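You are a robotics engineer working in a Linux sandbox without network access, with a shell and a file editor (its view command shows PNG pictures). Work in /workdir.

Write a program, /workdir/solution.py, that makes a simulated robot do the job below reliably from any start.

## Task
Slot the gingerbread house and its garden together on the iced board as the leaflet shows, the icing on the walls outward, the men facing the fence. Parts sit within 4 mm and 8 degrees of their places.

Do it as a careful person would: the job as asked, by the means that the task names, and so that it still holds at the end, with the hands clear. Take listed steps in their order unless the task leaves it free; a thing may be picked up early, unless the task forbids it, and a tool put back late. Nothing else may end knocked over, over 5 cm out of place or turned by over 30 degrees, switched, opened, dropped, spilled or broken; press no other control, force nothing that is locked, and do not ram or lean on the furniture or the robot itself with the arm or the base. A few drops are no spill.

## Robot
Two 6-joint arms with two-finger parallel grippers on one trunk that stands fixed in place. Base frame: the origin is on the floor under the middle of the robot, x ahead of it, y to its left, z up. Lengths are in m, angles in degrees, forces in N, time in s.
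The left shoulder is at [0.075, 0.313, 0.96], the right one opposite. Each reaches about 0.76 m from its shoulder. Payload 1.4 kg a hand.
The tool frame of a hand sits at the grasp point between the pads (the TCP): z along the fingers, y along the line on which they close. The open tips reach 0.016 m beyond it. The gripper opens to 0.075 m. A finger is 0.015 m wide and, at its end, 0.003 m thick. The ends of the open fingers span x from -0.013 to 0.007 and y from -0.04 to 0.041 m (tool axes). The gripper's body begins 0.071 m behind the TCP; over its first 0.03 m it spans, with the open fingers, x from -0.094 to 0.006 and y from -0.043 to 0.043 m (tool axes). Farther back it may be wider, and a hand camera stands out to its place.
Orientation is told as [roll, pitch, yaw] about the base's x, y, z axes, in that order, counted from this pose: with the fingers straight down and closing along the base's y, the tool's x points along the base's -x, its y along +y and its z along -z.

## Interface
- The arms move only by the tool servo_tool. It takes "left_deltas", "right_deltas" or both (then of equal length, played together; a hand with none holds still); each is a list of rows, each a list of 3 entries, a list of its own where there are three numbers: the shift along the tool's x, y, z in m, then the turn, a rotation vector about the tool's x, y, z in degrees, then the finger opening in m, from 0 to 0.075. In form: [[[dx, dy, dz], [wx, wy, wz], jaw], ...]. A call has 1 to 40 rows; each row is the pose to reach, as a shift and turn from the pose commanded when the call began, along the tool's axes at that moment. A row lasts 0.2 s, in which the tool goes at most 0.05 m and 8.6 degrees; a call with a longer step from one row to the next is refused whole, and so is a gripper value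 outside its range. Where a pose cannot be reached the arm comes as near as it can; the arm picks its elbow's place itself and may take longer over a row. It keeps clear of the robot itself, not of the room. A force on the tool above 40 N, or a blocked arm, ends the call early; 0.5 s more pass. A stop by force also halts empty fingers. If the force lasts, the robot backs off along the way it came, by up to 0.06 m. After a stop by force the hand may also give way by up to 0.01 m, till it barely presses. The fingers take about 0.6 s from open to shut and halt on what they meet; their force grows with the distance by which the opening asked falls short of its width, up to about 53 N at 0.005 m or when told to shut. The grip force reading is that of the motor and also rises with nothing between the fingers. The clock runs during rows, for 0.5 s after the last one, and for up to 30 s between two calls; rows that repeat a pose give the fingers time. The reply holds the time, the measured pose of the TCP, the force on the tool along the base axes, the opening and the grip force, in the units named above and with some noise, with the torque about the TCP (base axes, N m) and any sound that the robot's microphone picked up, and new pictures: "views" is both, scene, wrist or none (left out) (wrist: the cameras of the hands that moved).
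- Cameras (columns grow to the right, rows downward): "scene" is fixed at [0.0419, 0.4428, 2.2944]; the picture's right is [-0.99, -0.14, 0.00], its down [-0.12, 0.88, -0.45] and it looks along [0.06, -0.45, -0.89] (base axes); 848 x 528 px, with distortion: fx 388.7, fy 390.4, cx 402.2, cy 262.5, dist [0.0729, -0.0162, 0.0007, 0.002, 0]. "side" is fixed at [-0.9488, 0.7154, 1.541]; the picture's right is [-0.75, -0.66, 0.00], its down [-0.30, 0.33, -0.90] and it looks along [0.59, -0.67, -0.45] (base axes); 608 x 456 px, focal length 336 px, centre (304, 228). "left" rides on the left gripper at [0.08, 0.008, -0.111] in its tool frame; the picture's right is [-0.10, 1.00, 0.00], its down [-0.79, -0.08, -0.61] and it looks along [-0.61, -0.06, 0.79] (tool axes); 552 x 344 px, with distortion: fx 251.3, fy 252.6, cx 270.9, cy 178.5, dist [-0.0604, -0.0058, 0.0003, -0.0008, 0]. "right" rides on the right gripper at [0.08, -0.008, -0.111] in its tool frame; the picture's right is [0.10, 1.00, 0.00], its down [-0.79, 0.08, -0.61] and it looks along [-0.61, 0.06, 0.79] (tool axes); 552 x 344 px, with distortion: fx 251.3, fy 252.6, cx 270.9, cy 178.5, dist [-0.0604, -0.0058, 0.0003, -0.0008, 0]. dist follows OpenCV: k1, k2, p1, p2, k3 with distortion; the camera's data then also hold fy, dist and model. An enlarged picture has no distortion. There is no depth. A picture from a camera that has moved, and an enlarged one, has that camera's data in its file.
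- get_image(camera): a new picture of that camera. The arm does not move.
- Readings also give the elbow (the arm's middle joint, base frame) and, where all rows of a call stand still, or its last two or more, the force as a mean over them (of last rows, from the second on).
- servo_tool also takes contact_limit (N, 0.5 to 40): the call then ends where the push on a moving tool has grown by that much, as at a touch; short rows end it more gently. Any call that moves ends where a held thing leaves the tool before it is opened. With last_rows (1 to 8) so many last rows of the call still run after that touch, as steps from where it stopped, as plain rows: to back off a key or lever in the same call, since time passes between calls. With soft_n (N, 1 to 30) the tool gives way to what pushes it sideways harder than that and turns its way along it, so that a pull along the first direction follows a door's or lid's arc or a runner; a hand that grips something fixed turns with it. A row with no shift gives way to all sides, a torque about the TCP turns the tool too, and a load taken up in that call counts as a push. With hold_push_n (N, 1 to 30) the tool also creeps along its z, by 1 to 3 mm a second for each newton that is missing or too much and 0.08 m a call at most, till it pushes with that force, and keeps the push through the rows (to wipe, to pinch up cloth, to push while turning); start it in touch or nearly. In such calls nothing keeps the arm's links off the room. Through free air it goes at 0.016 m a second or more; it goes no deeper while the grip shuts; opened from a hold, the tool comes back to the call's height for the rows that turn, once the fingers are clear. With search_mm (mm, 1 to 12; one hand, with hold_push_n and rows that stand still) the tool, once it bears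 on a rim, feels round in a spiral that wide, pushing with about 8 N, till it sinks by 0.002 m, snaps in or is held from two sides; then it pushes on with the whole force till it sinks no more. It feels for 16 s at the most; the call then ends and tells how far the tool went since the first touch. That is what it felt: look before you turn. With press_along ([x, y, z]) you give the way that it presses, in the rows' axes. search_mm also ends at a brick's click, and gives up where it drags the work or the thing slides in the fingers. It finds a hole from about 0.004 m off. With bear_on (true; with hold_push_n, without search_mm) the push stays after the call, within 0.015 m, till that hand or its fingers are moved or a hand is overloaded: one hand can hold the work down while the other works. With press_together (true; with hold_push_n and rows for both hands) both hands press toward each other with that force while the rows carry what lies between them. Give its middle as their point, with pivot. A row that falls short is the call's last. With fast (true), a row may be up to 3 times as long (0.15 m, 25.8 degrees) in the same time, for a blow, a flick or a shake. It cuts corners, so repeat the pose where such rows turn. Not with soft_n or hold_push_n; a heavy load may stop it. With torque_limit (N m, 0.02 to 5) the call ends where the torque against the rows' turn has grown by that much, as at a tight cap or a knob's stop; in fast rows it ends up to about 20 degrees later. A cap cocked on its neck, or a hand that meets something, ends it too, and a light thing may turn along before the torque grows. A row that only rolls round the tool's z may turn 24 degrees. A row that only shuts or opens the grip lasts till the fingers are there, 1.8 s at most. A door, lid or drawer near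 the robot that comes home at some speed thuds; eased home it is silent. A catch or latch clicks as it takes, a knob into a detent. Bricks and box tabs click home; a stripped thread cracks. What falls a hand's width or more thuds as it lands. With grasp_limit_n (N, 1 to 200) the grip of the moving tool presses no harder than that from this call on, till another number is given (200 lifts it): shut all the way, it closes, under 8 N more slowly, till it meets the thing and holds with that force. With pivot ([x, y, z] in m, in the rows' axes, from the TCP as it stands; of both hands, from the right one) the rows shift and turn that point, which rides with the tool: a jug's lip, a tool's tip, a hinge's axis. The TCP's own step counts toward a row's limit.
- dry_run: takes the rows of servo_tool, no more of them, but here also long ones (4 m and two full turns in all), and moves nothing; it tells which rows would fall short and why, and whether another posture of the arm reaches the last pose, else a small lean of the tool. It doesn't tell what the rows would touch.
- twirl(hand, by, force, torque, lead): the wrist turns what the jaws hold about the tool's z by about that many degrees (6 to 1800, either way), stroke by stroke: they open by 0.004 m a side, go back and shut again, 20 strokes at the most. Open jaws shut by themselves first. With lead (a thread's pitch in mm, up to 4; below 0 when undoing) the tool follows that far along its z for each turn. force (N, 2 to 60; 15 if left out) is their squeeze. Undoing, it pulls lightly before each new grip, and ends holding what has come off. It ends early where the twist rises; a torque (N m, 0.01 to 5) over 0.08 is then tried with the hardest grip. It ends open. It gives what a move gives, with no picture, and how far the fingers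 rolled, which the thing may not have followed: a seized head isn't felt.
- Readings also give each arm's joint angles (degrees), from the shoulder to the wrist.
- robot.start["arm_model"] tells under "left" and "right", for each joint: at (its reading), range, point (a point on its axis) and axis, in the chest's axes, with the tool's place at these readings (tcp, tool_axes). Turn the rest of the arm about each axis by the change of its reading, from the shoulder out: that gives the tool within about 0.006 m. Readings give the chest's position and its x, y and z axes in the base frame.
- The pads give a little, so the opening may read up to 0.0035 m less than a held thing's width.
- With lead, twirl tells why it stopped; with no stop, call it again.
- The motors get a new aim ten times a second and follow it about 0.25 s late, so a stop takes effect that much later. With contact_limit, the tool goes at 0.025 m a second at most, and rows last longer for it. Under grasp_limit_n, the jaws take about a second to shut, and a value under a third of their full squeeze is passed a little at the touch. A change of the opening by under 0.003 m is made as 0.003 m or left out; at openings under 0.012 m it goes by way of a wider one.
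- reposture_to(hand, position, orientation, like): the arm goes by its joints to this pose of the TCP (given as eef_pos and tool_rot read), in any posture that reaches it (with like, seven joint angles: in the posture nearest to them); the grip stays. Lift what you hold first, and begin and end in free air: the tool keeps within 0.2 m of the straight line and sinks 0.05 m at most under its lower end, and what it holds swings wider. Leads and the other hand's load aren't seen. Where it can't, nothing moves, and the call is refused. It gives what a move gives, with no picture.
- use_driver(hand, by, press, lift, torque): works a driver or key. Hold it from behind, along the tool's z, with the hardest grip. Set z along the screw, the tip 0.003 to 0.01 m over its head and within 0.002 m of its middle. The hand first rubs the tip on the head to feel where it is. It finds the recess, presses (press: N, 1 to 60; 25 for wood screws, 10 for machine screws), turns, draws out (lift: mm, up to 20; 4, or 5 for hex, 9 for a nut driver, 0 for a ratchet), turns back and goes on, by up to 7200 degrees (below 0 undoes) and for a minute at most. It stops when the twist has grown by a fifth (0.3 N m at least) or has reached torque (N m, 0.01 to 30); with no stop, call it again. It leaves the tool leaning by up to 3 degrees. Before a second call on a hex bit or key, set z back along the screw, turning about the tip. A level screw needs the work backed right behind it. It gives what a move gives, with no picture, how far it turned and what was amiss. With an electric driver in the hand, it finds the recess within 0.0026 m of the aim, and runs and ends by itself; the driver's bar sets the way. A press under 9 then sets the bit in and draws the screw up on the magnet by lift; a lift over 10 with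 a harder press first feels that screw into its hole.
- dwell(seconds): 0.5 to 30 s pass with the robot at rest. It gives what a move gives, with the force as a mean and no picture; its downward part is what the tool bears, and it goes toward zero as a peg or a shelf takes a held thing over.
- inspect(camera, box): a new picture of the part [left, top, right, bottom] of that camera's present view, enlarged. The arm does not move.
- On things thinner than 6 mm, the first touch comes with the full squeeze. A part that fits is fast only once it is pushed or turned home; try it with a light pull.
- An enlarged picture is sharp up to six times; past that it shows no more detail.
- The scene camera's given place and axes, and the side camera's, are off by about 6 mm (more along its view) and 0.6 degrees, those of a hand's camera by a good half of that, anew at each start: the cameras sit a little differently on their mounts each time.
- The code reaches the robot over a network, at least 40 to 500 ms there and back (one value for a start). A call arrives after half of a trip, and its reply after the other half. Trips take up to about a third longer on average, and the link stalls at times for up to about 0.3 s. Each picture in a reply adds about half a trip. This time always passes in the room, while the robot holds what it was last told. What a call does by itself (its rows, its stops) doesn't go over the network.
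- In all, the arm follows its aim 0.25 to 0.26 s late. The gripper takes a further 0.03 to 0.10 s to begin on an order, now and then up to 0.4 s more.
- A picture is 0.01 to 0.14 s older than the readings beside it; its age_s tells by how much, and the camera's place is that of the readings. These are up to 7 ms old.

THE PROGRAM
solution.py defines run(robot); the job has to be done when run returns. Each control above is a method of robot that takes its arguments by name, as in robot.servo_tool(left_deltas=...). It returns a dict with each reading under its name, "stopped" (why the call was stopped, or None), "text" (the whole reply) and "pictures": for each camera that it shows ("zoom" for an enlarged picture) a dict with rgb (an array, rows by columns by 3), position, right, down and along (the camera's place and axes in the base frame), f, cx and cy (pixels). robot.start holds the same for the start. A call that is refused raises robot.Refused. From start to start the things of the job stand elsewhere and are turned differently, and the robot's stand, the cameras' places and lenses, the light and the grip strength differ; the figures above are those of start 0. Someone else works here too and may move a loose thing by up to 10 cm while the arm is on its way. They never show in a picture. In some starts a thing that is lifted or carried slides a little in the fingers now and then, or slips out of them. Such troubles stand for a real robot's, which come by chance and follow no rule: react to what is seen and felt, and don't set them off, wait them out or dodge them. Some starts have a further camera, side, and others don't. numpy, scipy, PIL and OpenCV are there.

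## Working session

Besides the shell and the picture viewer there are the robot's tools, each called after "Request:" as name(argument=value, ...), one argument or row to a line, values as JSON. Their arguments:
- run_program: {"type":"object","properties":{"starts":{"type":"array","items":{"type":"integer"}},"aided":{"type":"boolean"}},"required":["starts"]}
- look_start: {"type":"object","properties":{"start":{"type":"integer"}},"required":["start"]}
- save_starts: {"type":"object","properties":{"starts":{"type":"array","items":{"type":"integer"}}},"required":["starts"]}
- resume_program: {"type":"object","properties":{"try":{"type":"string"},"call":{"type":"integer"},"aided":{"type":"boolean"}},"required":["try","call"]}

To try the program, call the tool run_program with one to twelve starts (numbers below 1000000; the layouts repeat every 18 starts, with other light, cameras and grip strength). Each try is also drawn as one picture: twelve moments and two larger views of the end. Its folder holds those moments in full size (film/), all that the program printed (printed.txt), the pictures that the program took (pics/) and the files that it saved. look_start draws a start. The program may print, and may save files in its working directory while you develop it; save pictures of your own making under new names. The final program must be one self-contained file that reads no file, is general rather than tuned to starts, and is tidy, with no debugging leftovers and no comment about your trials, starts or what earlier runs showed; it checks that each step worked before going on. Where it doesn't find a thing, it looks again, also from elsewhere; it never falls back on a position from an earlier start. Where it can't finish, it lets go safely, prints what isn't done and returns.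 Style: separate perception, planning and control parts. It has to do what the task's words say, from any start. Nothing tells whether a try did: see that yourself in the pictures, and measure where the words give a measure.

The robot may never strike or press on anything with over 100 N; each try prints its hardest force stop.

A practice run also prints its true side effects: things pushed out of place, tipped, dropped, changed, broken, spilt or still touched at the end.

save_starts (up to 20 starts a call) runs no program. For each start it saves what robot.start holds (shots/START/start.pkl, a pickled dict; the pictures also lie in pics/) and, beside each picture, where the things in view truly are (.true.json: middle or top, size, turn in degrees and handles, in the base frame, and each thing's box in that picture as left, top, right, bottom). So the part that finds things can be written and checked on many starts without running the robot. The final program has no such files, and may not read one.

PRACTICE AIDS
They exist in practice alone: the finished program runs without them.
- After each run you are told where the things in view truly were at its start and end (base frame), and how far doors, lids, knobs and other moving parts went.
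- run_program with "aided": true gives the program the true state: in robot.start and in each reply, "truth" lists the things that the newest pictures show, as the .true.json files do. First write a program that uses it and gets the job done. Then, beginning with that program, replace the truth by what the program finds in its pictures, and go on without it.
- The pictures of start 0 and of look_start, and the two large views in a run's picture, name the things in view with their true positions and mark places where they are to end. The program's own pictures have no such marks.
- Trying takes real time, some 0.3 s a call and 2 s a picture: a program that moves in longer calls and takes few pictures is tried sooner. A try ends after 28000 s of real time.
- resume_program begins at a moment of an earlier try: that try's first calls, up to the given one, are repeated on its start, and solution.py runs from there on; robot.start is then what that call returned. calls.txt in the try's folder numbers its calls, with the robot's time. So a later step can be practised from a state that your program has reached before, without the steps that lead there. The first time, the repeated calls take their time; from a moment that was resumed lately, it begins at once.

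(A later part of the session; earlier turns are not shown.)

```bash
cd /workdir && cat src/b_robot.py src/c_perception.py
```

```text
# ======================================================================================
# The robot: links of an arm, and the shape of a gripper
# ======================================================================================
# Joints: base turn, shoulder, elbow, wrist pitch, wrist yaw, roll. `side` is 1 for left, -1 for right.

SIDES = {"left": 1, "right": -1}
ARM_BASE = np.array([0.06, 0.3, 0.96])
SHOULDER_OUT, UPPER_ARM, WRIST, HAND_LENGTH, TCP_OUT = 0.02, 0.264, 0.074, 0.1663, 0.044
FOREARM, FOREARM_BEND = np.hypot(0.245, 0.06), np.arctan2(0.06, 0.245)
JOINT_RANGE = np.array([[-148, 173], [-88, 118], [26, 175], [-88, 88], [2, 178], [-118, 118]]) * DEG
CAMERA_MOUNTS = {"left": from_step([0.08, 0.008, -0.11, -0.4965, -0.546, 1.6025]),
                 "right": from_step([0.08, -0.008, -0.11, -0.5335, -0.483, 1.416])}
WIDE_OPEN = 0.075
RELEASE = 0.009
TABLE_HEIGHT = ARM_BASE[2] - 0.22


def dot(a, b):
    return (a * b).sum(-1)


def arm_plane(azimuth):
    """The level directions along the arm and across it."""
    cos, sin = np.cos(azimuth), np.sin(azimuth)
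    return np.stack([cos, sin, 0 * cos], -1), np.stack([-sin, cos, 0 * cos], -1)


def tool_pose(side, joints):
    """Pose of the tool for one set of joint angles or for an array of them."""
    turn, shoulder, elbow, pitch, yaw, roll = (np.asarray(joints)[..., k, None] for k in range(6))
    out, across = arm_plane(-side * turn[..., 0])
    fore, lean, swing = shoulder + elbow - FOREARM_BEND, np.pi - shoulder - elbow - pitch, side * (yaw - np.pi / 2)
    down = np.sin(lean) * out - np.cos(lean) * UP
    wrist = (ARM_BASE * [1, side, 1] + (SHOULDER_OUT + UPPER_ARM * np.sin(shoulder) + FOREARM * np.sin(fore)) * out
             + (UPPER_ARM * np.cos(shoulder) + FOREARM * np.cos(fore)) * UP + WRIST * down)
    z = np.cos(swing) * down + np.sin(swing) * across
    back = -np.cos(lean) * out - np.sin(lean) * UP
    x = np.cos(roll) * back - side * np.sin(roll) * np.cross(z, back)
    T = np.zeros(z.shape[:-1] + (4, 4))
    T[..., :3, :] = np.stack([x, np.cross(z, x), z, wrist + HAND_LENGTH * z + TCP_OUT * x], -1)
    T[..., 3, 3] = 1
    return T


def forearm(side, joints):
    """Points along the arm from the elbow to the hand, for one set of joint angles or for an array of them."""
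    turn, shoulder, elbow, pitch = (np.asarray(joints)[..., k, None] for k in range(4))
    out, fore, lean = arm_plane(-side * turn[..., 0])[0], shoulder + elbow - FOREARM_BEND, shoulder + elbow + pitch
    at_elbow = ARM_BASE * [1, side, 1] + SHOULDER_OUT * out + UPPER_ARM * (np.sin(shoulder) * out + np.cos(shoulder) * UP)
    at_wrist = at_elbow + FOREARM * (np.sin(fore) * out + np.cos(fore) * UP)
    at_hand = at_wrist + WRIST * (np.sin(lean) * out + np.cos(lean) * UP)
    return np.concatenate([np.linspace(at_elbow, at_wrist, 6, axis=-2), at_hand[..., None, :]], -2)


def joint_angles(side, T):
    """Joint angles for one pose of the tool or for an array of them. Out of reach, the arm is straight."""
    x, z = T[..., :3, 0], T[..., :3, 2]
    wrist = T[..., :3, 3] - HAND_LENGTH * z - TCP_OUT * x - ARM_BASE * [1, side, 1]
    azimuth = np.arctan2(wrist[..., 1], wrist[..., 0])
    out, across = arm_plane(azimuth)
    lean = np.arctan2(dot(z, out), -z[..., 2])
    far = dot(wrist, out) - SHOULDER_OUT - WRIST * np.sin(lean)
    high = wrist[..., 2] + WRIST * np.cos(lean)
    bend = np.arccos(np.clip((far ** 2 + high ** 2 - UPPER_ARM ** 2 - FOREARM ** 2) / (2 * UPPER_ARM * FOREARM), -1, 1))
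    shoulder = np.arctan2(far, high) - np.arctan2(FOREARM * np.sin(bend), UPPER_ARM + FOREARM * np.cos(bend))
    elbow = bend + FOREARM_BEND
    back = -np.cos(lean)[..., None] * out - np.sin(lean)[..., None] * UP
    return np.stack([-side * azimuth, shoulder, elbow, np.pi - shoulder - elbow - lean,
                     np.pi / 2 + side * np.arcsin(np.clip(dot(z, across), -1, 1)),
                     -side * np.arctan2(dot(x, np.cross(z, back)), dot(x, back))], -1)


def joint_margin(joints):
    """Degrees by which the joints keep off their stops, and the elbow off the straight arm."""
    stops = np.minimum(joints - JOINT_RANGE[:, 0], JOINT_RANGE[:, 1] - joints).min(-1)
    return np.minimum(stops, (joints[..., 2] - FOREARM_BEND) / 2 - 6 * DEG) / DEG


def jacobian(side, joints):
    """Shift and turn of the tool, in its own axes, for a unit turn of each joint."""
    here = tool_pose(side, joints)
    return np.array([gap(here, T) for T in tool_pose(side, joints + np.eye(6) * 1e-5)]).T / 1e-5


# A finger (mm, tool frame): the x of its flat front, its thickness by z, and the x of its back by z.
FINGER_FRONT, FINGER_END = 5.4, 13.7
FINGER_THICKNESS = [(2.9, FINGER_END), (2.9, 12), (7.6, -14), (14.4, -30), (22.7, -50), (23.3, -58), (23.3, -66)]
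FINGER_BACK = [(-6.6, FINGER_END), (-9.4, 10), (-18.1, 0), (-27.9, -15), (-37.4, -30), (-48.5, -45), (-72, -55),
               (-94, -66)]


def finger_shape(side):
    """The two faces of a finger that make its outline for the hand's camera, with its pad at y = 0."""
    front = [(0, -66), (0, FINGER_END), *((side * y, z) for y, z in FINGER_THICKNESS)]
    pad = [(FINGER_FRONT, -66), (FINGER_FRONT, FINGER_END), *FINGER_BACK]
    return Shape(Prism(front, [], "x", FINGER_FRONT - 0.2, FINGER_FRONT, BLACK),
                 Prism(pad, [], "y", min(0, side * 0.2), max(0, side * 0.2), BLACK))


FINGERS = {side: finger_shape(side) for side in (-1, 1)}
FINGER_HULL = [(-9, FINGER_END), (-94, -64)]
GRIPPER = Shape(Prism([(FINGER_FRONT, -66), (FINGER_FRONT, FINGER_END), *FINGER_BACK], [], "y", -11, 11, BLACK),
                Prism([(8, -50), (8, -110), (-8, -110), (-8, -280), (-80, -280), (-80, -110), (-94, -110), (-94, -60),
                       (-60, -50)], [], "y", -45, 45, BLACK),
                Prism(rectangle(85, -122, 46, 48), [], "y", -32, 32, BLACK), spacing=10)
TRUNK = Body("trunk", Shape(Prism(rectangle(40, 0, 250, 900), [], "z", 790, 862, BLACK),
                            *(Prism(arc(60, y, 55, 0, 315, 8), [], "z", 862, 1020, BLACK) for y in (-300, 300)),
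                            Prism(rectangle(-40, 0, 140, 140), [], "z", 0, 1500, BLACK), spacing=200))


def box_points(low, high, spacing):
    axes = [np.linspace(a, b, int(np.ceil((b - a) / spacing)) + 1) for a, b in zip(low, high)]
    grid = np.stack(np.meshgrid(*axes), -1).reshape(-1, 3)
    return grid[((grid == low) | (grid == high)).any(1)]


@functools.lru_cache
def gripper_points(opening):
    """Points over the outside of the fingers, the gripper's body and its camera."""
    parts = [box_points((-94, -45, -110), (8, 45, -70), 15), box_points((-80, -38, -200), (-8, 38, -110), 24),
             box_points((62, -32, -146), (108, 32, -98), 12)]
    for z in (16, 12, 8, 4, 0, -5, -10, -16, -22, -29, -36, -44, -52, -60):
        thick, back = (np.interp(-z, [-p[1] for p in line], [p[0] for p in line])
                       for line in (FINGER_THICKNESS, FINGER_HULL))
        ring = box_points((back, 0, z), (FINGER_FRONT + 1, thick, z), 6 if z > -20 else 10) + [0, opening / MM / 2, 0]
        parts += [ring, ring * [1, -1, 1]]
    return np.vstack(parts) * MM


HAND_CORNERS = np.vstack([box_points((-94, -45, -110), (8, 45, -70), 52), box_points((62, -32, -146), (108, 32, -98), 64),
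                          box_points((-80, -38, -200), (-8, 38, -150), 80)]) * MM


def trunk_room(side, motors):
    """How far the hand is from the trunk's plate as the robot itself reckons it, which is by its motors."""
    points = apply(tool_pose(side, motors), HAND_CORNERS)
    return np.linalg.norm(np.maximum(points[..., ::2] - TRUNK.shape.prisms[0].box[1, ::2], 0), axis=-1).min(-1)


# ======================================================================================
# Perception
# ======================================================================================

def rising(value, low, high):
    return np.clip((value - low) / (high - low), 0, 1)


def colour_share(rgb, colour):
    """How much (0 to 1) white-balanced pixels look like a colour of the kit."""
    red, green, blue = (np.log(rgb[..., k] + 6) for k in range(3))
    warm, yellow = red - green, green - blue
    if colour == GINGER:
        return rising(warm, 0.3, 0.46) * rising(yellow, 0.15, 0.35)
    if colour == RED:
        return rising(warm, 0.5, 0.8) * rising(-yellow, -0.35, -0.15)
    if colour == STRIPE:
        return rising(warm - 2 * np.maximum(yellow, 0), 0.13, 0.33)
    if colour == GREEN:
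        return rising(-warm, 0.05, 0.3) * rising(yellow, 0.0, 0.2)
    if colour == WOOD:
        return rising(-warm, -0.3, -0.2) * rising(yellow, 0.1, 0.2)
    if colour == BLACK:
        return rising(-green, -np.log(110), -np.log(70)) * rising(-np.abs(red - blue), -0.5, -0.25)
    if colour == CANDY:
        return rising(-yellow, -0.24, -0.12) * rising(red, np.log(60), np.log(90)) * rising(warm, -0.2, -0.1)
    return rising(-np.abs(red - blue), -0.32, -0.18) * rising(green, np.log(80), np.log(120))


class Picture:
    """One image with its lens. `camera` is a frame with x to the right, y down and z along the view."""

    def __init__(self, data, camera, balance=(1.0, 1.0, 1.0)):
        self.camera = camera
        self.rgb = np.asarray(data["rgb"], np.float32) * np.asarray(balance, np.float32)
        self.height, self.width = self.rgb.shape[:2]
        self.focal = np.array([data["f"], data.get("fy", data["f"])])
        self.centre = np.array([data["cx"], data["cy"]])
        self.dist = np.array(data.get("dist", np.zeros(5)))
        self.blocked = np.zeros((self.height, self.width), np.uint8)
        self._shares = {}

    @staticmethod
    def reported_pose(data):
        T = np.eye(4)
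        T[:3, :3] = Rotation.from_matrix(np.array([data["right"], data["down"], data["along"]]).T).as_matrix()
        T[:3, 3] = data["position"]
        return T

    def pixels(self, local):
        """Pixels of points given in the camera's frame; far outside the picture if they are not in front."""
        flat = local[..., :2] / np.maximum(local[..., 2:], 1e-3)
        x, y = flat[..., 0], flat[..., 1]
        k1, k2, p1, p2, k3 = self.dist
        r = np.minimum(x * x + y * y, 2.5)
        gain = 1 + r * (k1 + r * (k2 + r * k3))
        bent = np.stack([x * gain + 2 * p1 * x * y + p2 * (r + 2 * x * x),
                         y * gain + 2 * p2 * x * y + p1 * (r + 2 * y * y)], -1)
        return np.where((r < 2.5)[..., None], self.centre + self.focal * bent, -1e4)

    def project(self, points):
        return self.pixels(apply(inverse(self.camera.world), points))

    def shows(self, pixels, border=3):
        inside = ((pixels > border) & (pixels < np.array([self.width, self.height]) - border)).all(-1)
        columns, rows = np.moveaxis(np.where(inside[..., None], pixels, 0).astype(int), -1, 0)
        return inside & (self.blocked[rows, columns] == 0)

    def hides(self, points, scene):
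        return hidden(self.camera.world[:3, 3], points, [body for body in scene if not self.camera.hangs_on(body)])

    def block(self, hand, opening):
        """Leave out what the gripper's body hides and, if their opening is given, what the fingers hide."""
        self.blocked[:] = 0
        front = FINGER_FRONT * MM
        outlines = [[(front, y * MM, z * MM) for y, z in ((-66, -59), (66, -59), (66, -100), (-66, -100))]]
        for side, shape in FINGERS.items() if opening is not None else ():
            face, pad = (prism.starts for prism in shape.prisms)
            outlines += [[(front, y + side * opening / 2, z) for y, z in face],
                         [(x, side * opening / 2, z) for x, z in pad]]
        for outline in outlines:
            ring = np.array(outline)
            dense = np.linspace(ring, np.roll(ring, -1, 0), 6, axis=1).reshape(-1, 3)
            pixels = self.project(apply(hand.world, dense))
            cv2.fillPoly(self.blocked, [pixels[pixels[:, 0] > -1e4].astype(np.int32)], 1)
        width = 2 * int(self.focal[0] / 110) + 1
        self.blocked = cv2.dilate(self.blocked, np.ones((width, width), np.uint8))

    def sample(self, image, pixels):
        """Values of an image of this picture's size at a two-dimensional array of pixels."""
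        return cv2.remap(image, (pixels - 0.5).astype(np.float32), None, cv2.INTER_LINEAR,
                         borderMode=cv2.BORDER_REPLICATE)

    def share(self, colour, blur=0.0):
        """A map of where a colour is; candy is where red and white are close together."""
        if (colour, blur) not in self._shares:
            if blur:
                image = cv2.GaussianBlur(self.share(colour), (0, 0), blur)
            elif colour == CANDY:
                red, white = (self.share(each, self.focal[0] / 90) for each in (STRIPE, WHITE))
                image = np.minimum(5 * red, 2.5 * white).clip(max=1)
            else:
                image = colour_share(self.rgb, colour).astype(np.float32)
            self._shares[colour, blur] = image
        return self._shares[colour, blur]


class Contour:
    """The points of a body's edges that a picture should show, and the picture's edges found beside them.

    Distances in the picture count in `grain`s: a pixel, or half a millimetre on the body where that is more.
    """

    def __init__(self, picture, body, scene, spacing=4.0):
        self.picture, self.body = picture, body
        shape = body.shape
        to_camera = inverse(picture.camera.world) @ body.world
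        eye = inverse(to_camera)[:3, 3]
        self.grain = max(1.0, 0.5 * MM * picture.focal[0] / max(np.linalg.norm(eye - shape.middle), 0.05))
        view = unit(eye - shape.points)
        facing = np.c_[dot(view, shape.first), dot(view, shape.second)]
        slab = np.isin(shape.colours, (WHITE, WOOD))
        outline = (facing[:, 0] > 0) != (facing[:, 1] > 0)
        crease = (facing > 0.12).all(1) & (dot(shape.first, shape.second) < 0.8) & (shape.colours != CANDY)
        wanted = np.where(slab, (shape.first[:, 2] > 0.9) & (outline | shape.in_hole), outline | crease)

        local = apply(to_camera, shape.points)
        pixels = picture.pixels(local)
        tangent = (picture.pixels(local + shape.along @ to_camera[:3, :3].T * 1e-4) - pixels) / 1e-4
        scale = np.linalg.norm(tangent, axis=1) / self.grain
        off_corner = np.where(shape.pitch < 2 * shape.to_corner, 1.5, 0.5)
        wanted &= picture.shows(pixels) & (shape.to_corner * scale > off_corner)
        walked = np.cumsum(shape.pitch * scale * wanted / np.where(slab & ~shape.in_hole, 2, 1)) // spacing
        index = np.flatnonzero(wanted & (np.diff(walked, prepend=-1) > 0))

        outward = unit(shape.first[index] + shape.second[index])
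        lifted = apply(body.world, shape.points[index] + outward * 0.3 * MM)
        index = index[~picture.hides(lifted, scene)]

        self.points, self.colours = shape.points[index], shape.colours[index]
        self.slab, self.crease = slab[index], (crease & ~slab)[index]
        self.normals = unit(tangent[index][:, ::-1] * [1, -1])
        outward = np.where(self.slab[:, None], shape.second[index], shape.first[index] + shape.second[index])
        beside = picture.pixels(local[index] + outward @ to_camera[:3, :3].T * 1e-4) - pixels[index]
        self.normals *= np.where(dot(beside, self.normals) < 0, -1, 1)[:, None]
        self.found = pixels[index]
        self.strength = np.zeros(len(index))
        self.plain = np.zeros(len(index), bool)

    def pixels(self):
        return self.picture.project(apply(self.body.world, self.points))

    def misfit(self):
        """Grains by which each found edge lies outside its point."""
        return dot(self.found - self.pixels(), self.normals) / self.grain

    def match(self, reach):
        """Look along each point's normal, up to `reach` grains, for the edge that looks like it."""
        if not len(self.points):
            return
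        picture, pixels, reach = self.picture, self.pixels(), round(reach * self.grain)
        offsets = np.arange(-reach - 3, reach + 3.1, 0.5)
        line = pixels[:, None] + self.normals[:, None] * offsets[:, None]
        side = self.normals[:, None, ::-1] * [1, -1]
        profile = sum(picture.sample(picture.rgb, line + side * k) for k in (-1, 0, 1)) / 3
        change = (profile[:, 4:-8] + profile[:, 5:-7] - profile[:, 7:-5] - profile[:, 8:-4]) / 2
        inner, outer = profile[:, 2:-10], profile[:, 10:-2]
        offsets = offsets[6:-6]
        size = np.where(self.slab[:, None], np.maximum(change.mean(2), 0), np.linalg.norm(change, axis=2) / 1.7)
        likeness = np.zeros_like(size)
        for colour in np.unique(self.colours):
            rows = self.colours == colour
            inside, outside = colour_share(inner[rows], colour), colour_share(outer[rows], colour)
            likeness[rows] = np.where(self.slab[rows, None], 0.4 + 0.6 * inside,
                                      np.where(self.crease[rows, None], 0.6 * inside * outside,
                                               inside * (1 - 0.6 * outside)))
            self.plain[rows] = np.minimum(inside, outside).min(1) > 0.5
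        level = np.maximum(inner, outer).mean(2) + 25
        score = likeness * np.tanh(size / level / 0.2) * np.exp(-0.5 * (offsets / reach) ** 2)
        peak = np.zeros(size.shape, bool)
        peak[:, 1:-1] = (size[:, 1:-1] > size[:, :-2]) & (size[:, 1:-1] >= size[:, 2:]) & (size[:, 1:-1] > 3)
        score = np.where(peak & picture.shows(line[:, 6:-6], 1), score, 0)
        rows, best = np.arange(len(score)), np.clip(score.argmax(1), 1, len(offsets) - 2)
        before, at, after = (size[rows, best + k] for k in (-1, 0, 1))
        fine = np.clip(0.5 * (before - after) / np.minimum(before - 2 * at + after, -1e-6), -0.5, 0.5)
        self.found = pixels + self.normals * (offsets[best] + 0.5 * fine)[:, None]
        self.strength = rising(score[rows, best], 0.04, 0.4)

    def tally(self):
        """How many points of the outline lie on an edge of the right look, and how many should. A miss counts
        for less where the body's own colour lies on both sides; loose candy without stripes does not count."""
        hits = ((self.strength > 0.1) & (np.abs(self.misfit()) < 1.3))[~self.crease]
        wanted = np.where(self.plain[~self.crease] & ~hits, 0.4, 1).sum()
        if hits.any() and self.colours[0] == CANDY and self.body.seat is None:
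            inside = self.pixels() - 2 * self.grain * self.normals
            hits = hits * rising(self.picture.sample(self.picture.share(STRIPE), inside[None]).mean(), 0.04, 0.15)
        return np.array([hits.sum(), wanted])


def hidden(eye, points, scene):
    """Whether some body of the scene lies between the eye and each point."""
    covered = np.zeros(len(points), bool)
    for body in scene if len(points) else ():
        back = inverse(body.world)
        local_eye, local = apply(back, eye), apply(back, points)
        for prism in body.shape.prisms:
            covered |= prism.hides(local_eye, local)
    return covered


def set_poses(poses):
    for node, local in poses.items():
        node.local = local


class Fit:
    """The poses of frames, each within its spread, at which the edges of bodies lie on the edges in pictures.

    `free` maps each frame that may move to its six standard deviations, in its own axes. The frames are expected
    where they are, and the fit begins there, unless `expected` and `start` give other poses. They stay unmoved.
    """

    def __init__(self, pictures, bodies, free, scene, start=(), expected=(), reaches=(8, 5, 3, 2)):
        self.free, before = list(free), {node: node.local for node in free}
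        self.expected = before | dict(expected)
        self.stiffness = np.concatenate([np.maximum(free[node], 1e-7) ** -2.0 for node in self.free])
        set_poses(dict(start))
        for number, reach in enumerate(reaches):
            if number % 2 == 0:
                self.contours = [Contour(picture, body, scene) for picture in pictures for body in bodies]
            for contour in self.contours:
                contour.match(reach)
            for _ in range(3):
                self._step(reach / 4)
        self.tallies = {body: sum(each.tally() for each in self.contours if each.body is body) for body in bodies}
        self.poses, self.score = {node: node.local for node in free}, self.quality()
        set_poses(before)

    def adopt(self, *nodes):
        set_poses({node: self.poses[node] for node in nodes or self.free})

    def quality(self, *bodies):
        """The share of the outline of these bodies, or of all, that lies on edges; less if little of it shows."""
        hits, points = sum(self.tallies[body] for body in bodies or self.tallies)
        return hits / (points + 5)

    def _step(self, tolerance):
        strain = np.concatenate([gap(self.expected[node], node.local) for node in self.free])
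        matrix, vector = np.diag(self.stiffness), -self.stiffness * strain
        for contour in self.contours:
            if len(contour.points):
                misfit, slopes = contour.misfit(), self._slopes(contour)
                weights = contour.strength / (1 + (misfit / tolerance) ** 2) ** 2 / (2 * tolerance) ** 2
                matrix += slopes.T @ (slopes * weights[:, None])
                vector += slopes.T @ (weights * misfit)
        self.covariance = np.linalg.inv(matrix)
        for node, step in zip(self.free, (self.covariance @ vector).reshape(-1, 6)):
            node.local = node.local @ from_step(step)

    def _slopes(self, contour):
        """Grains that each point moves along its normal for a unit step of each free frame."""
        camera = contour.picture.camera
        points = apply(contour.body.world, contour.points)
        local = apply(inverse(camera.world), points)
        pull = contour.normals * contour.picture.focal / local[:, 2:] / contour.grain
        pull = np.c_[pull, -dot(pull, local[:, :2]) / local[:, 2]] @ camera.world[:3, :3].T
        slopes = np.zeros((len(points), 6 * len(self.free)))
        for k, node in enumerate(self.free):
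            sign = int(contour.body.hangs_on(node)) - int(camera.hangs_on(node))
            if sign:
                T = node.world
                slopes[:, 6 * k:6 * k + 6] = sign * np.c_[pull @ T[:3, :3],
                                                          np.cross(points - T[:3, 3], pull) @ T[:3, :3]]
        return slopes


def best_of(fits):
    return max(fits, key=lambda fit: fit.score, default=None)


def steps_to_poses(steps):
    T = np.zeros((len(steps), 4, 4))
    T[:, :3, :3], T[:, :3, 3], T[:, 3, 3] = Rotation.from_rotvec(steps[:, 3:]).as_matrix(), steps[:, :3], 1
    return T


class Search:
    """Rough places of a frame that carries bodies, found by trying many poses on blurred colour maps."""

    def __init__(self, picture, root, bodies, scene, count=160):
        self.picture, self.root = picture, root
        eye = picture.camera.world[:3, 3]
        rows = []
        for body in bodies:
            shape, T = body.shape, body.world
            view = unit(apply(inverse(T), eye) - shape.points)
            slab = np.isin(shape.colours, (WHITE, WOOD))
            outline = (dot(view, shape.first) > 0) != (dot(view, shape.second) > 0)
            index = np.flatnonzero(np.where(slab, shape.first[:, 2] > 0.9, outline))[::3]
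            across = unit(np.cross(shape.along[index], view[index]))
            across *= np.sign(dot(across, shape.first[index] + shape.second[index]))[:, None]
            outward = np.where(slab[index, None], shape.second[index], across) @ T[:3, :3].T
            points = apply(T, shape.points[index])
            free = ~picture.hides(points + outward * 0.5 * MM, scene)
            rows.append(np.c_[points, outward, shape.colours[index]][free])
        rows = np.vstack(rows)
        rows = rows[np.linspace(0, len(rows) - 1, min(count, len(rows))).astype(int)]
        back = inverse(root.world)
        self.points, self.outward = apply(back, rows[:, :3]), rows[:, 3:6] @ back[:3, :3].T
        self.colours = rows[:, 6].astype(int)
        self.metres_per_pixel = np.linalg.norm(rows[:, :3] - eye, axis=1).mean() / picture.focal[0] if len(rows) else 1

    def score(self, to_camera, size):
        """For each pose of the root in the camera's frame, the mean step in colour across the outline."""
        picture, total = self.picture, 0
        blur = round(size / self.metres_per_pixel * 1.4) / 2
        to_camera = to_camera.astype(np.float32)
        for colour in np.unique(self.colours):
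            rows = self.colours == colour
            pair = np.vstack([self.points[rows] + k * size * self.outward[rows] for k in (-1, 1)]).astype(np.float32)
            pixels = picture.pixels(pair @ to_camera[:, :3, :3].transpose(0, 2, 1) + to_camera[:, None, :3, 3])
            inside, outside = np.split(picture.sample(picture.share(colour, blur), pixels), 2, axis=1)
            total = total + ((inside - outside) * np.logical_and(*np.split(picture.shows(pixels), 2, axis=1))).sum(1)
        return total / max(len(self.points), 1)

    def scan(self, reach, turns, size, keep):
        """The best few distinct poses of the root within `reach` of where it is, turned about z by `turns`."""
        offsets = np.arange(-reach, reach + 1e-6, size)
        x, y = (grid.ravel() for grid in np.meshgrid(offsets, offsets))
        steps = [np.c_[x, y, np.zeros((len(x), 3)), np.full(len(x), turn)] for turn in turns]
        seen = inverse(self.picture.camera.world) @ self.root.world
        scores = np.concatenate([self.score(seen @ steps_to_poses(step), size) for step in steps])
        steps, best = np.vstack(steps), []
        while len(best) < keep and scores.max() > 0:
            best.append(steps[scores.argmax()])
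            off = steps - best[-1]
            scores[(np.hypot(off[:, 0], off[:, 1]) < 3.1 * size) & (np.abs(wrap(off[:, 5])) < 25 * DEG)] = 0
        return [self.root.local @ T for T in steps_to_poses(np.reshape(best, (-1, 6)))]

    def refine(self, free, sizes):
        """Poses of the frames in `free`, each within its spread, with the best score nearby. Sizes are in mm."""
        nodes, scale = list(free), np.concatenate(list(free.values()))
        camera, random = self.picture.camera, np.random.default_rng(0)
        mean, cloud = np.zeros(len(scale)), np.eye(len(scale))
        for size in np.repeat(sizes, 3) * MM:
            trials = np.vstack([mean, mean + random.standard_normal((300, len(cloud))) @ cloud])
            root, eye = self.root.world, camera.world
            for node, steps in zip(nodes, np.split(trials * scale, len(nodes), axis=1)):
                change = node.world @ steps_to_poses(steps) @ inverse(node.world)
                root = change @ root if self.root.hangs_on(node) else root
                eye = change @ eye if camera.hangs_on(node) else eye
            scores = self.score(np.linalg.inv(eye) @ root, size) - 0.002 * dot(trials, trials)
            elite = trials[np.argsort(-scores)[:25]]
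            cloud = (elite - (0.6 * elite.mean(0) + 0.4 * mean)) * 1.1 / np.sqrt(len(elite))
            mean = elite.mean(0)
        return {node: node.local @ from_step(step) for node, step in zip(nodes, np.split(mean * scale, len(nodes)))}
```

```bash
cd /workdir && cat src/d_world.py src/e_planning.py | head -c 29000
```

```text
class Estimator:
    """Kalman filter over the arms' joint offsets, the table's height, and the places of the board and the racks."""

    ARM_NOISE = spread(1.3, 0.25)

    def __init__(self, arms, slabs):
        self.arms, self.slabs = arms, slabs
        self.rows = {arm: slice(1 + 6 * k, 7 + 6 * k) for k, arm in enumerate(arms)}
        self.rows.update({slab: slice(13 + 3 * k, 16 + 3 * k) for k, slab in enumerate(slabs)})
        self.state = np.r_[TABLE_HEIGHT, np.zeros(12 + 3 * len(slabs))]
        self.covariance = np.diag(np.r_[0.015, np.full(12, 3 * DEG), np.zeros(3 * len(slabs))] ** 2)

    @property
    def table(self):
        return self.state[0]

    def _slab_pose(self, state, slab):
        x, y, yaw = state[self.rows[slab]]
        return pose(x, y, state[0] + slab.height, yaw)

    def _expect(self, state, arm, slab):
        """The tool's pose in the slab's frame, and its slopes by the state."""
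        poses = [inverse(self._slab_pose(trial, slab)) @ tool_pose(arm.side, arm.links + trial[self.rows[arm]])
                 for trial in np.vstack([state, state + 1e-5 * np.eye(len(state))])]
        return poses[0], np.array([gap(poses[0], T) for T in poses[1:]]).T / 1e-5

    def doubt(self, arm, slab):
        """Six standard deviations of the tool's pose relative to the slab."""
        slopes = self._expect(self.state, arm, slab)[1]
        return np.sqrt(np.diag(slopes @ self.covariance @ slopes.T) + self.ARM_NOISE ** 2)

    def loosen(self, slab, shift, turn):
        """The slab is about where its body is now, but may have moved by so much more."""
        rows = self.rows[slab]
        self.state[rows] = *slab.local[:2, 3], yaw_of(slab.local)
        self.covariance[rows, rows] += np.diag([shift, shift, turn]) ** 2

    def update(self, arm, slab, covariance):
        """Take in the tool's pose relative to the slab, as a picture has just shown it."""
        seen = inverse(slab.world) @ arm.tool.world
        noise = covariance + np.diag(self.ARM_NOISE ** 2)
        state = self.state
        for number in range(4):
            expected, slopes = self._expect(state, arm, slab)
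            surprise = gap(expected, seen) + slopes @ (state - self.state)
            weight = np.linalg.inv(slopes @ self.covariance @ slopes.T + noise)
            if number == 0 and surprise @ weight @ surprise > 22:
                self.loosen(slab, 0.03, 0.2)
                state = self.state
                continue
            gain = self.covariance @ slopes.T @ weight
            state = self.state + gain @ surprise
        self.state, self.covariance = state, self.covariance - gain @ slopes @ self.covariance
        for each in self.slabs:
            each.local = self._slab_pose(state, each)
        for each in self.arms:
            each.offsets = state[self.rows[each]]
            each.reckon()
        arm.correct(slab.world @ seen)


class World:
    """What the robot knows of the things on the table."""

    def __init__(self, arms):
        self.arms = arms
        self.board = Slab("board", BOARD, 24, BOARD_HANDLES)
        self.racks = {hand: Slab(hand + " rack", RACKS[hand], 17, np.multiply(RACK_HANDLES, [side, 1, 1, 1]))
                      for hand, side in SIDES.items()}
        self.slabs = [self.board, *self.racks.values()]
        self.cradle = Body("cradle", CRADLE, None, self.racks["right"])
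        self.parts = kit_parts()
        for part in self.parts:
            if part.seat is not None:
                part.parent, part.local = self.racks[part.hand], part.home
        self.estimator = Estimator(list(arms.values()), self.slabs)
        self.front, self.back, self.unseen = 0.3, 0.62, 0.15

    @property
    def table(self):
        return self.estimator.table

    def note_extent(self):
        """All things are found: the table is free between the fronts and the backs of the slabs, and a bit beyond."""
        for slab in self.slabs:
            slab.lay_at = slab.world
        along = np.concatenate([apply(slab.world, slab.shape.sparse)[:, 0] for slab in self.slabs])
        self.front = min(apply(rack.world, rack.shape.sparse)[:, 0].min() for rack in self.racks.values())
        self.back, self.unseen = along.max() + 0.07, 0

    def scene(self):
        return [body for body in self.slabs + self.parts if body.found] + [arm.tool for arm in self.arms.values()]

    def group(self, slab):
        """The slab and the parts that sit in it."""
        return [slab, *(part for part in self.parts if part.parent is slab and part.seat is not None)]

    def support(self, point):
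        """The slab under a point, or None."""
        return next((slab for slab in self.slabs if slab.found and slab.covers(point)), None)

    def floor(self, point):
        slab = self.support(point)
        return self.table + (slab.height if slab else 0)


SURE, LIKELY, DOUBTFUL = 0.8, 0.58, 0.4


class Eyes:
    """Takes pictures with the hands' cameras and brings the world up to date with them."""

    def __init__(self, robot, world):
        self.robot, self.world = robot, world
        self.balance = {arm: np.ones(3) for arm in world.arms.values()}
        self.latest = {}

    def picture(self, arm):
        reply = self.robot.get_image(camera=arm.name)
        self.latest[arm] = self._develop(arm, reply["pictures"][arm.name])
        return self.latest[arm]

    def enlarged(self, arm, points):
        """An enlarged picture of the part of the view that holds the points."""
        whole = self.latest[arm]
        size, pixels = np.array([whole.width, whole.height]), whole.project(points)
        pixels = np.clip(pixels, 0, size)
        half = size * np.clip(((np.ptp(pixels, axis=0) + 30) / size).max(), 0.22, 0.6) / 2
        centre = np.clip((pixels.min(0) + pixels.max(0)) / 2, half, size - half)
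        reply = self.robot.inspect(camera=arm.name, box=[int(v) for v in (*(centre - half), *(centre + half))])
        return self._develop(arm, reply["pictures"]["zoom"])

    def _develop(self, arm, data):
        picture = Picture(data, arm.camera, self.balance[arm])
        picture.block(arm.tool, arm.opening)
        return picture

    def calibrate(self, arm):
        """Find how the camera sits on the hand from the open fingers in the first picture."""
        picture = self.latest[arm] = Picture(self.robot.start["pictures"][arm.name], arm.camera)
        fingers = [Body("finger", FINGERS[side], pose(y=side * arm.opening / 2), arm.tool) for side in (-1, 1)]
        free = {arm.camera: spread(np.array([2.2, 2.2, 5]), 0.2)}
        picture.block(arm.tool, None)
        start = Search(picture, arm.tool, fingers, fingers).refine(free, (3, 1.5))
        Fit([picture], fingers, free, fingers, start, reaches=(5, 3, 2, 2)).adopt()
        picture.block(arm.tool, arm.opening)

    def balance_on_board(self, arm):
        """Take the board's icing in the latest picture for white."""
        picture, grid = self.latest[arm], box_points((-0.1, -0.07, 0), (0.1, 0.07, 0), 0.01)
        pixels = picture.project(apply(self.world.board.world, grid))
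        white = np.median(picture.sample(picture.rgb, pixels[picture.shows(pixels)][None])[0], axis=0)
        self.balance[arm] = self.balance[arm] * white.mean() / white

    def _fit_slab(self, arm, slab, doubt, sizes):
        """Fit the hand's pose to a slab and to what sits in it, after a rough search at these sizes."""
        picture, bodies = self.latest[arm], self.world.group(slab)
        scene, free = list({*self.world.scene(), *bodies}), {arm.tool: doubt}
        start = Search(picture, slab, bodies, scene, 240).refine(free, sizes) if sizes else ()
        start = Fit([picture], bodies, free, scene, start, reaches=(8, 5)).poses
        free |= {part: part.kind.play / (1 if part.fitted else 2) for part in bodies[1:]}
        fit = Fit([picture], bodies, free, scene, start, reaches=(4, 3, 2, 2))
        fit.score = (fit.quality() + fit.quality(slab)) / 2
        return fit

    def _accept(self, arm, slab, fit):
        fit.adopt(arm.tool)
        self.world.estimator.update(arm, slab, fit.covariance[:6, :6])
        for body in self.world.group(slab):
            body.found = True

    def track(self, arm, slab):
        """Find a slab in the latest picture, near where it was. Returns whether it is there."""
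        doubt, fits = self.world.estimator.doubt(arm, slab), []
        for factor, sizes in ((2, ()), (2, (6, 3)), (4, (12, 6, 3))):
            fits.append(self._fit_slab(arm, slab, factor * doubt, sizes))
            if fits[-1].score > SURE:
                break
        fit = best_of(fits)
        if fit.score > LIKELY:
            self._accept(arm, slab, fit)
        return fit.score > LIKELY

    def find(self, arm, slab, reach, turn):
        """Search the latest picture for a slab, so far from where it is thought to be and turned by so much."""
        before, bodies, fits = slab.local, self.world.group(slab), {}
        turns = np.arange(-turn, turn + 1e-6, 12 * DEG)
        for slab.local in Search(self.latest[arm], slab, bodies, bodies).scan(reach, turns, 15 * MM, 4):
            fits[self._fit_slab(arm, slab, spread(20, 4), (12, 6, 3))] = slab.local
        fit = best_of(fits)
        if fit is None or fit.score < LIKELY + 0.05:
            slab.local = before
            return False
        slab.local = fits[fit]
        self.world.estimator.loosen(slab, 0.1, 0.5)
        self._accept(arm, slab, fit)
        return True

    def locate(self, arm, slab):
        """Take a picture and find a slab in it, also if it has been moved."""
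        self.picture(arm)
        return self.track(arm, slab) or self.find(arm, slab, 0.135, 36 * DEG)

    def _fit_lying(self, pictures, part, frame, sizes):
        """Fit a part that hangs on a level frame at the height of what it lies on: flat, or else aslant."""
        scene, fits = list({*self.world.scene(), part}), []
        for free in (spread(np.array([10, 10, 1]), np.array([0.3, 0.3, 10])), spread(9, np.array([8, 8, 10]))):
            start = Search(pictures[0], frame, [part], scene).refine({frame: free}, sizes)
            fits.append(Fit(pictures, [part], {frame: free}, scene, start))
            if fits[0].score > 0.9:
                break
        fits[0].score += 0.07
        return best_of(fits)

    def _level(self, x, y, yaw):
        return pose(x, y, self.world.floor(np.array([x, y, 0])), yaw)

    def _lay(self, part, found):
        """Take the best of the poses found for a part that lies about, if it is good. Returns whether it is."""
        fit = best_of(found)
        if fit is None or fit.score < LIKELY:
            return False
        part.parent, part.local, part.found, part.seat = None, found[fit], True, None
        part.hang_on(self.world.support(part.middle))
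        return True

    def find_loose(self, arm, part, centre, reach):
        """Search the latest picture for a part that lies about. Returns whether it is there."""
        picture, before, frame, found = self.latest[arm], (part.parent, part.local), Body("frame"), []
        others = [other.middle for other in self.world.parts if other is not part and other.found]
        for lying in part.kind.lying:
            part.parent, part.local, frame.local = frame, lying, self._level(*centre[:2], 0)
            for T in Search(picture, frame, [part], [part]).scan(reach, part.kind.bearings, 7 * MM, 3):
                frame.local = self._level(*T[:2, 3], yaw_of(T))
                fit = self._fit_lying([picture], part, frame, (6, 3))
                fit.adopt()
                if fit.score > DOUBTFUL and all(np.linalg.norm(part.middle - other) > 0.015 for other in others):
                    found.append((fit.score, part.world))
        part.parent, part.local = before
        return any(self.refit_loose(arm, part, T) for _, T in sorted(found, key=lambda each: -each[0])[:2])

    def refit_loose(self, arm, part, now):
        """Refine the pose of a part that lies about, from the latest picture and an enlarged one."""
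        pictures = [self.enlarged(arm, apply(now, part.shape.sparse)), self.latest[arm]]
        before, frame = (part.parent, part.local), Body("frame")
        lying = max(part.kind.lying, key=lambda T: T[2, :3] @ now[2, :3])
        T = now @ inverse(lying)
        part.parent, part.local, frame.local = frame, lying, self._level(*T[:2, 3], yaw_of(T))
        fit = self._fit_lying(pictures, part, frame, (9, 6, 3))
        found = {fit: fit.poses[frame] @ lying}
        frame.local = T
        fit = Fit(pictures, [part], {frame: spread(6, 6)}, self.world.scene())
        found[fit] = fit.poses[frame] @ lying
        part.parent, part.local = before
        return self._lay(part, found)

    def _fit_seated(self, pictures, part, free, stances):
        """The best fit of a part in its seat: from where it was, or else from one of some poses near the seat."""
        scene = self.world.scene()
        fits = [Fit(pictures, [part], {part: free}, scene, expected={part: part.seat}, reaches=(5, 3, 2, 2))]
        fits[0].score += 0.03
        for T in stances if fits[0].score < 0.9 else ():
            fits.append(Fit(pictures, [part], {part: free}, scene, {part: part.seat @ T}, {part: part.seat @ T},
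                            (5, 3, 2, 2)))
        return best_of(fits)

    def refit_seated(self, arm, part):
        """Refine the pose of a part in its seat from the latest picture. Returns whether it is there."""
        fit = Fit([self.latest[arm]], [part], {part: part.kind.play}, self.world.scene())
        if fit.score > DOUBTFUL:
            fit.adopt()
        return fit.score > DOUBTFUL

    def examine(self, arm, part):
        """Look closely at a part in its seat, where it may also lean or stand too high. Returns how well it is seen."""
        kind, pictures = part.kind, [self.latest[arm], self.enlarged(arm, apply(part.world, part.shape.sparse))]
        free = np.hypot(kind.play, spread(np.array([1, 1, 2]), 1.5) * (kind.play > 0))
        fit = self._fit_seated(pictures, part, free, [np.eye(4), *kind.leanings(), *kind.hangings()])
        if fit.score > DOUBTFUL:
            fit.adopt()
        return fit.score

    def align(self, arm, watcher, part, slab):
        """Find a slab and how the held part sits in the fingers, from its own hand and from the other one.
        Returns whether the slab is there."""
        viewers = [each for each in (watcher, arm) if each is not None]
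        located = {each: inverse(slab.world) @ each.tool.world for each in viewers if self.locate(each, slab)}
        if not located:
            return False
        for each, T in located.items():
            each.correct(slab.world @ T)
        pictures, scene = [self.latest[each] for each in viewers], self.world.scene()
        slip = spread(np.array([0.3, 0.7, 0.3]), np.array([0.8, 0.3, 0.8]))
        if watcher is not None:
            pictures.insert(0, self.enlarged(watcher, apply(part.world, part.shape.sparse)))
            slip = spread(np.array([5, 0.7, 5]), np.array([1, 6, 1.5]))
        fits = [Fit(pictures, [part], {arm.hold: slip}, scene)]
        fits[0].score += 0.05
        for factor, sizes in ((1, (5, 3)), (2.5, (9, 5, 3))) if watcher is not None else ():
            if best_of(fits).score < SURE:
                start = Search(pictures[0], arm.hold, [part], scene).refine({arm.hold: factor * slip}, sizes)
                fits.append(Fit(pictures, [part], {arm.hold: slip}, scene, start))
        seen, group = best_of(fits), self.world.group(slab)
        trusted = seen.score > DOUBTFUL
        for support in (each for each in part.rests_on if each in group):
            fit = self._fit_seated(pictures, support, support.kind.play, [np.eye(4), *support.kind.leanings()])
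            if fit.score > DOUBTFUL:
                fit.adopt()
        free = {each.tool: self.world.estimator.doubt(each, slab) for each in viewers}
        free |= {arm.hold: slip * trusted} | {each: each.kind.play for each in group[1:]}
        fit = Fit(pictures, [part, *group] if trusted else group, free, scene, seen.poses if trusted else (),
                  reaches=(3, 2))
        fit.adopt(arm.hold, *(each for each in part.rests_on if each in group and fit.quality(each) > DOUBTFUL))
        for each in viewers:
            each.correct(fit.poses[each.tool])
        return True


# ======================================================================================
# Planning
# ======================================================================================

TRAVEL_ROOM = 0.025
BERTHS = {GRIPPER: 0.04, TRUNK.shape: 0.012}
# The arms reach every slot of a rack at this x or nearer, and of the board when it lies about like this.
RACK_X, RIGHT_RACK_Y = 0.5, -0.33
BOARD_X, BOARD_Y, BOARD_YAW = 0.368, -0.05, -72 * DEG


class Planner:
    """Chooses grips, viewpoints and routes that the arms can reach and that keep clear of everything."""

    def __init__(self, world):
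        self.world, self.random = world, np.random.default_rng(0)
        self.hands = [arm.tool for arm in world.arms.values()]

    def room(self, points, skip=(), more=()):
        """How far each point is from the nearest thing, the table or the back of the work area; 4 cm at most."""
        world, flat = self.world, points.reshape(-1, 3)
        height = flat[:, 2] - world.table
        room = np.minimum(height - world.unseen, world.back + height / 4 - flat[:, 0]).clip(max=0.04)
        for body in [*world.scene(), world.cradle, TRUNK, *more]:
            if body not in skip:
                local, (low, high) = apply(inverse(body.world), flat), body.shape.box
                outside, berth = np.maximum(low - local, local - high), BERTHS.get(body.shape, 0)
                near = np.flatnonzero((outside < room[:, None] + berth).all(1))
                if len(near):
                    distance = outside[near].max(1) if isinstance(body, Slab) else body.shape.distance(local[near])
                    room[near] = np.minimum(room[near], distance - berth)
        return room.reshape(points.shape[:-1])

    def ease(self, poses, points, skip, least=0.0):
        """The least room, beyond `least`, that points on the tool have at these poses. Room counts for less the
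        farther a point is behind the finger tips, as any tilt of the hand swings it the more."""
        room = self.room(apply(poses, points), [*skip, *self.hands]) - least
        return (room / np.clip(1 - points[:, 2] / 0.025, 1, 4)).min()

    def _clear(self, T, opening, lift, skip, least):
        """The ease that a hand has at a pose and on its way from there along `lift`."""
        return self.ease(shifted(np.array([T] * 3), np.outer([0, 0.4, 1], lift)), gripper_points(opening), skip, least)

    @staticmethod
    def reach_down(part):
        """How high above its grip the hand is clear of a part that it is about to take."""
        return part.shape.box[1, 2] - part.kind.grips[0, 2, 3] + 0.022

    def choose_grip(self, arm, part, goals):
        """The best grip for taking the part and putting it at one of the goals: (score, grip, goal, opening)."""
        kind, grips = part.kind, part.kind.grips
        picks = part.world @ grips
        pick_lift = part.world[:3, 2] * self.reach_down(part)
        pick_margin = np.minimum(arm.margin(arm.solve(picks)), arm.margin(arm.solve(shifted(picks, pick_lift))) + 3)
        places = goals[:, None] @ grips
        rise = goals[0, :3, 2] * kind.rise
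        place_margin = np.minimum(arm.margin(arm.solve(places)), arm.margin(arm.solve(shifted(places, rise))))
        margin = np.minimum(pick_margin, place_margin)
        lean = np.arccos(np.minimum(-grips[:, 2, 2], 1)) / DEG
        travel = np.abs(arm.solve(places) - arm.solve(picks)).sum(-1)
        off_centre = np.abs(grips[:, 0, 3] - grips[0, 0, 3])
        upright = goals[:, None, :3, 2] @ goals[0, :3, 2]
        score = np.minimum(margin, 16) - 0.12 * lean - 80 * off_centre - 0.5 * travel + 30 * (upright - 1)
        openings, best = {}, None
        for goal, grip in zip(*np.unravel_index(np.argsort(-score, axis=None), score.shape)):
            if margin[goal, grip] < 2 or (best and score[goal, grip] < best[0]):
                continue
            if grip not in openings:
                clear = (width for width in kind.width + np.array([0.024, 0.016, 0.01])
                         if all(self._clear(picks[grip], each, pick_lift, [part], kind.room) > 0
                                for each in (kind.width, width)))
                openings[grip] = next(clear, None)
            if openings[grip]:
                room = self._clear(places[goal, grip], kind.width + RELEASE, rise, [part], kind.room)
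                value = score[goal, grip] - 1200 * max(0.005 - room, 0)
                if room > 0 and (not best or value > best[0]):
                    best = value, grips[grip], goals[goal], openings[grip]
        return best

    def choose_goal(self, arm, part, goals):
        """Of the goals for a held part, the one that the arm reaches best, or None if it reaches none."""
        kind, rise = part.kind, goals[0, :3, 2] * part.kind.rise
        tools = goals @ inverse(arm.hold.local @ part.local)
        margin = np.minimum(arm.margin(arm.solve(tools)), arm.margin(arm.solve(shifted(tools, rise))))
        room = np.array([self._clear(T, kind.width + RELEASE, rise, [part], kind.room - 0.002) for T in tools])
        score = np.minimum(margin, 16) - 10 * tools[:, 2, 2] + 1200 * np.minimum(room, 0.007)
        return max((k for k in range(len(goals)) if margin[k] > 1 and room[k] > 0), key=score.__getitem__, default=None)

    def choose_slant(self, seating, attempt):
        """The slant at which a held part best enters its opening; at a later attempt the next best that will do."""
        arm, part = seating.arm, seating.part
        hand, skip = self.hand_points(arm), [part, seating.slab, *part.rests_on]

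        def worth(slant):
            poses = np.array([seating.slanted(slant, part.kind.entry + up, 1.25) for up in (0, 0.012)])
            margin, room = arm.margin(arm.solve(poses)).min(), self.ease(poses, hand, skip)
            seen = np.abs(slant.ways @ seating.held[0, :3]).max(initial=0)
            return min(margin, 10) + min(2 * room / MM, 10) + 4 * seen if margin > 2 and room > 0 else margin - 30
        ranked = sorted(((worth(slant), number) for number, slant in enumerate(part.kind.slants)), reverse=True)
        usable = [number for value, number in ranked if value > ranked[0][0] - 8]
        return part.kind.slants[usable[attempt % len(usable)]]

    def working_place(self, slab, slack):
        """The way to a place at which the arms reach all of a slab, or None if it lies within `slack` of that."""
        world, (x, y, z), yaw = self.world, slab.world[:3, 3], yaw_of(slab.world)
        if slab is not world.board:
            aside = max(RIGHT_RACK_Y, slab.lay_at[1, 3] - 0.035) if slab is world.racks["right"] else y
            return None if x < RACK_X + slack and y < aside + slack else [pose(min(x, RACK_X), min(y, aside), z, yaw)]
        racks = list(world.racks.values())
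        middles = np.linspace(*(rack.world[:3, 3] for rack in racks), 200)
        middles[:, 0], middles[:, 2] = max(BOARD_X, world.front + 0.01), z
        free = np.min([rack.shape.distance(apply(inverse(rack.world), middles)) for rack in racks], axis=0)
        middle = middles[np.argmax(np.minimum(free, 0.178) - 0.05 * np.abs(middles[:, 1] - BOARD_Y))]
        if np.abs([x - middle[0] - 0.005, y - middle[1], 0.3 * wrap(yaw - BOARD_YAW)]).max() < slack:
            return None
        return [pose(*middle, turn) for turn in (yaw, BOARD_YAW)]

    @staticmethod
    def stages(slab, way):
        """Poses of a slab, a short step apart, from where it lies through the poses of a way."""
        poses = [slab.world]
        for goal in way:
            start = poses[-1]
            shift, turn = goal[:3, 3] - start[:3, 3], wrap(yaw_of(goal) - yaw_of(start))
            count = 1 + int(max(np.linalg.norm(shift) / 0.015, abs(turn) / (8 * DEG)))
            poses += [pose(*(start[:3, 3] + shift * k / count), yaw_of(start) + turn * k / count)
                      for k in range(1, count + 1)]
        return np.array(poses)

    def in_the_way(self, slab, stages):
        """The loose things that sliding a slab would push, drag or set rolling."""
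        things = []
        for part in self.world.parts:
            if part.found and part.seat is None and part.parent in (None, *self.world.slabs) and not self.at_home(part):
                rides = part.shape is ROOF and part.parent is slab and part.world[2, 2] > np.cos(4 * DEG)
                local = apply(np.linalg.inv(stages), apply(part.world, part.shape.sparse))[..., :2]
                outside = np.maximum(slab.shape.box[0, :2] - local, local - slab.shape.box[1, :2]).max(-1)
                if outside.min() < 0.015 and not rides:
                    things.append(part)
        return things

    def at_home(self, part):
        home = self.world.racks[part.hand].world @ part.home @ part.kind.turns
        return min(np.abs(gap(T, part.world) / spread(8, 10)).max() for T in home) < 1

    def choose_handle(self, slab, stages):
        """An arm, its grip on a slab, the width and opening for it, and how many of the stages it can reach."""
        options = []
        for x, y, width, tips in slab.handles:
            opening = width + (0.005 if tips < 0 else 0.02)
            if tips > 0 and self.room(apply(slab.world, np.array([[x, y, tips]])), [slab])[0] > 0:
                continue
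            for heading in (0, np.pi):
                for lean in np.arange(-45, 46, 7.5) * DEG:
                    grip = pose(x, y, 0, heading) @ pose(pitch=lean) @ FINGERS_DOWN
                    grip[2, 3] = tips - apply(grip, gripper_points(opening))[:, 2].min()
                    for arm in (each for each in self.world.arms.values() if each.load is None):
                        poses = stages @ grip
                        margins = np.minimum(*(arm.margin(arm.solve(shifted(poses, UP * up))) for up in (0, 0.05)))
                        count = int(np.cumprod(margins > 6).sum())
                        if count > min(3, len(stages) - 1):
                            off_centre = np.linalg.norm([x, y] - slab.shape.box[:, :2].mean(0))
                            score = (100 * count / len(stages) + min(margins[:count].min(), 20) - 0.15 * abs(lean) / DEG
                                     - 60 * off_centre + 100 * width)
                            options.append((score, arm, grip, width, opening, count))
        for _, arm, grip, width, opening, count in sorted(options, key=lambda option: -option[0]):
            riders = [body for body in self.world.scene() if body.hangs_on(slab)]
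            if self._clear(stages[0] @ grip, opening, UP * 0.05, [slab], 0.002) > 0 and all(
                    self._clear(T @ grip, opening, UP * 0.05, riders, 0.004) > 0 for T in stages[:count:3]):
                return arm, grip, width, opening, count
        raise Setback(f"no hand gets a hold on the {slab.name}")

    def choose_showing(self, arm):
        """Joint angles at which the held part hangs clear over the front of the board and faces the other hand."""
        x, y, z = self.world.board.world[:3, 3] + [-0.05, 0.07 * arm.side, 0]
        poses = np.array([pose(x, y, z + up, -arm.side * turn * DEG, -lean * DEG) @ FINGERS_DOWN
                          for up in (0.12, 0.15, 0.18, 0.21) for lean in (10, 25, 40) for turn in (0, 25)])
        room = self.room(apply(poses, self.hand_points(arm)), [arm.load, *self.hands]).min(1)
        return arm.solve(poses[np.argmax(np.minimum(arm.margin(arm.solve(poses)), 12) + 600 * room)])

    def choose_view(self, arm, lens, points, distance, along=UP, used=(), avoid=(), backdrop=None):
        """Joint angles from which the camera sees most of the points, from about this distance, from a new side,
        as nearly as may be along a line, and with enough of a slab as a backdrop."""
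        random, count, centre = self.random, 8000, points.mean(0)
        angles = random.uniform([-25, -60, -180], [25, 25, 180], (count, 3))
        poses = np.array([FINGERS_DOWN] * count)
        poses[:, :3, :3] = Rotation.from_euler("xyz", angles, degrees=True).as_matrix() @ FINGERS_DOWN[:3, :3]
        rays = unit(random.uniform([-0.6, -0.5, 1], [0.6, 0, 1], (count, 3))) * distance
        aims = apply(arm.camera.local, rays * random.uniform(0.8, 1.2, (count, 1)))
        poses[:, :3, 3] = centre - (poses[:, :3, :3] @ aims[..., None])[..., 0]
        other = next(each for each in self.world.arms.values() if each is not arm)
        poses = poses[(arm.margin(arm.solve(poses)) > 7) & (arm.side * (poses[:, 1, 3] - other.tool.world[1, 3]) > 0.07)]
        poses = poses[self.apart(arm, arm.solve(poses)) > 0.04]
        hand, skip = self.hand_points(arm), [arm.tool, arm.load]
```

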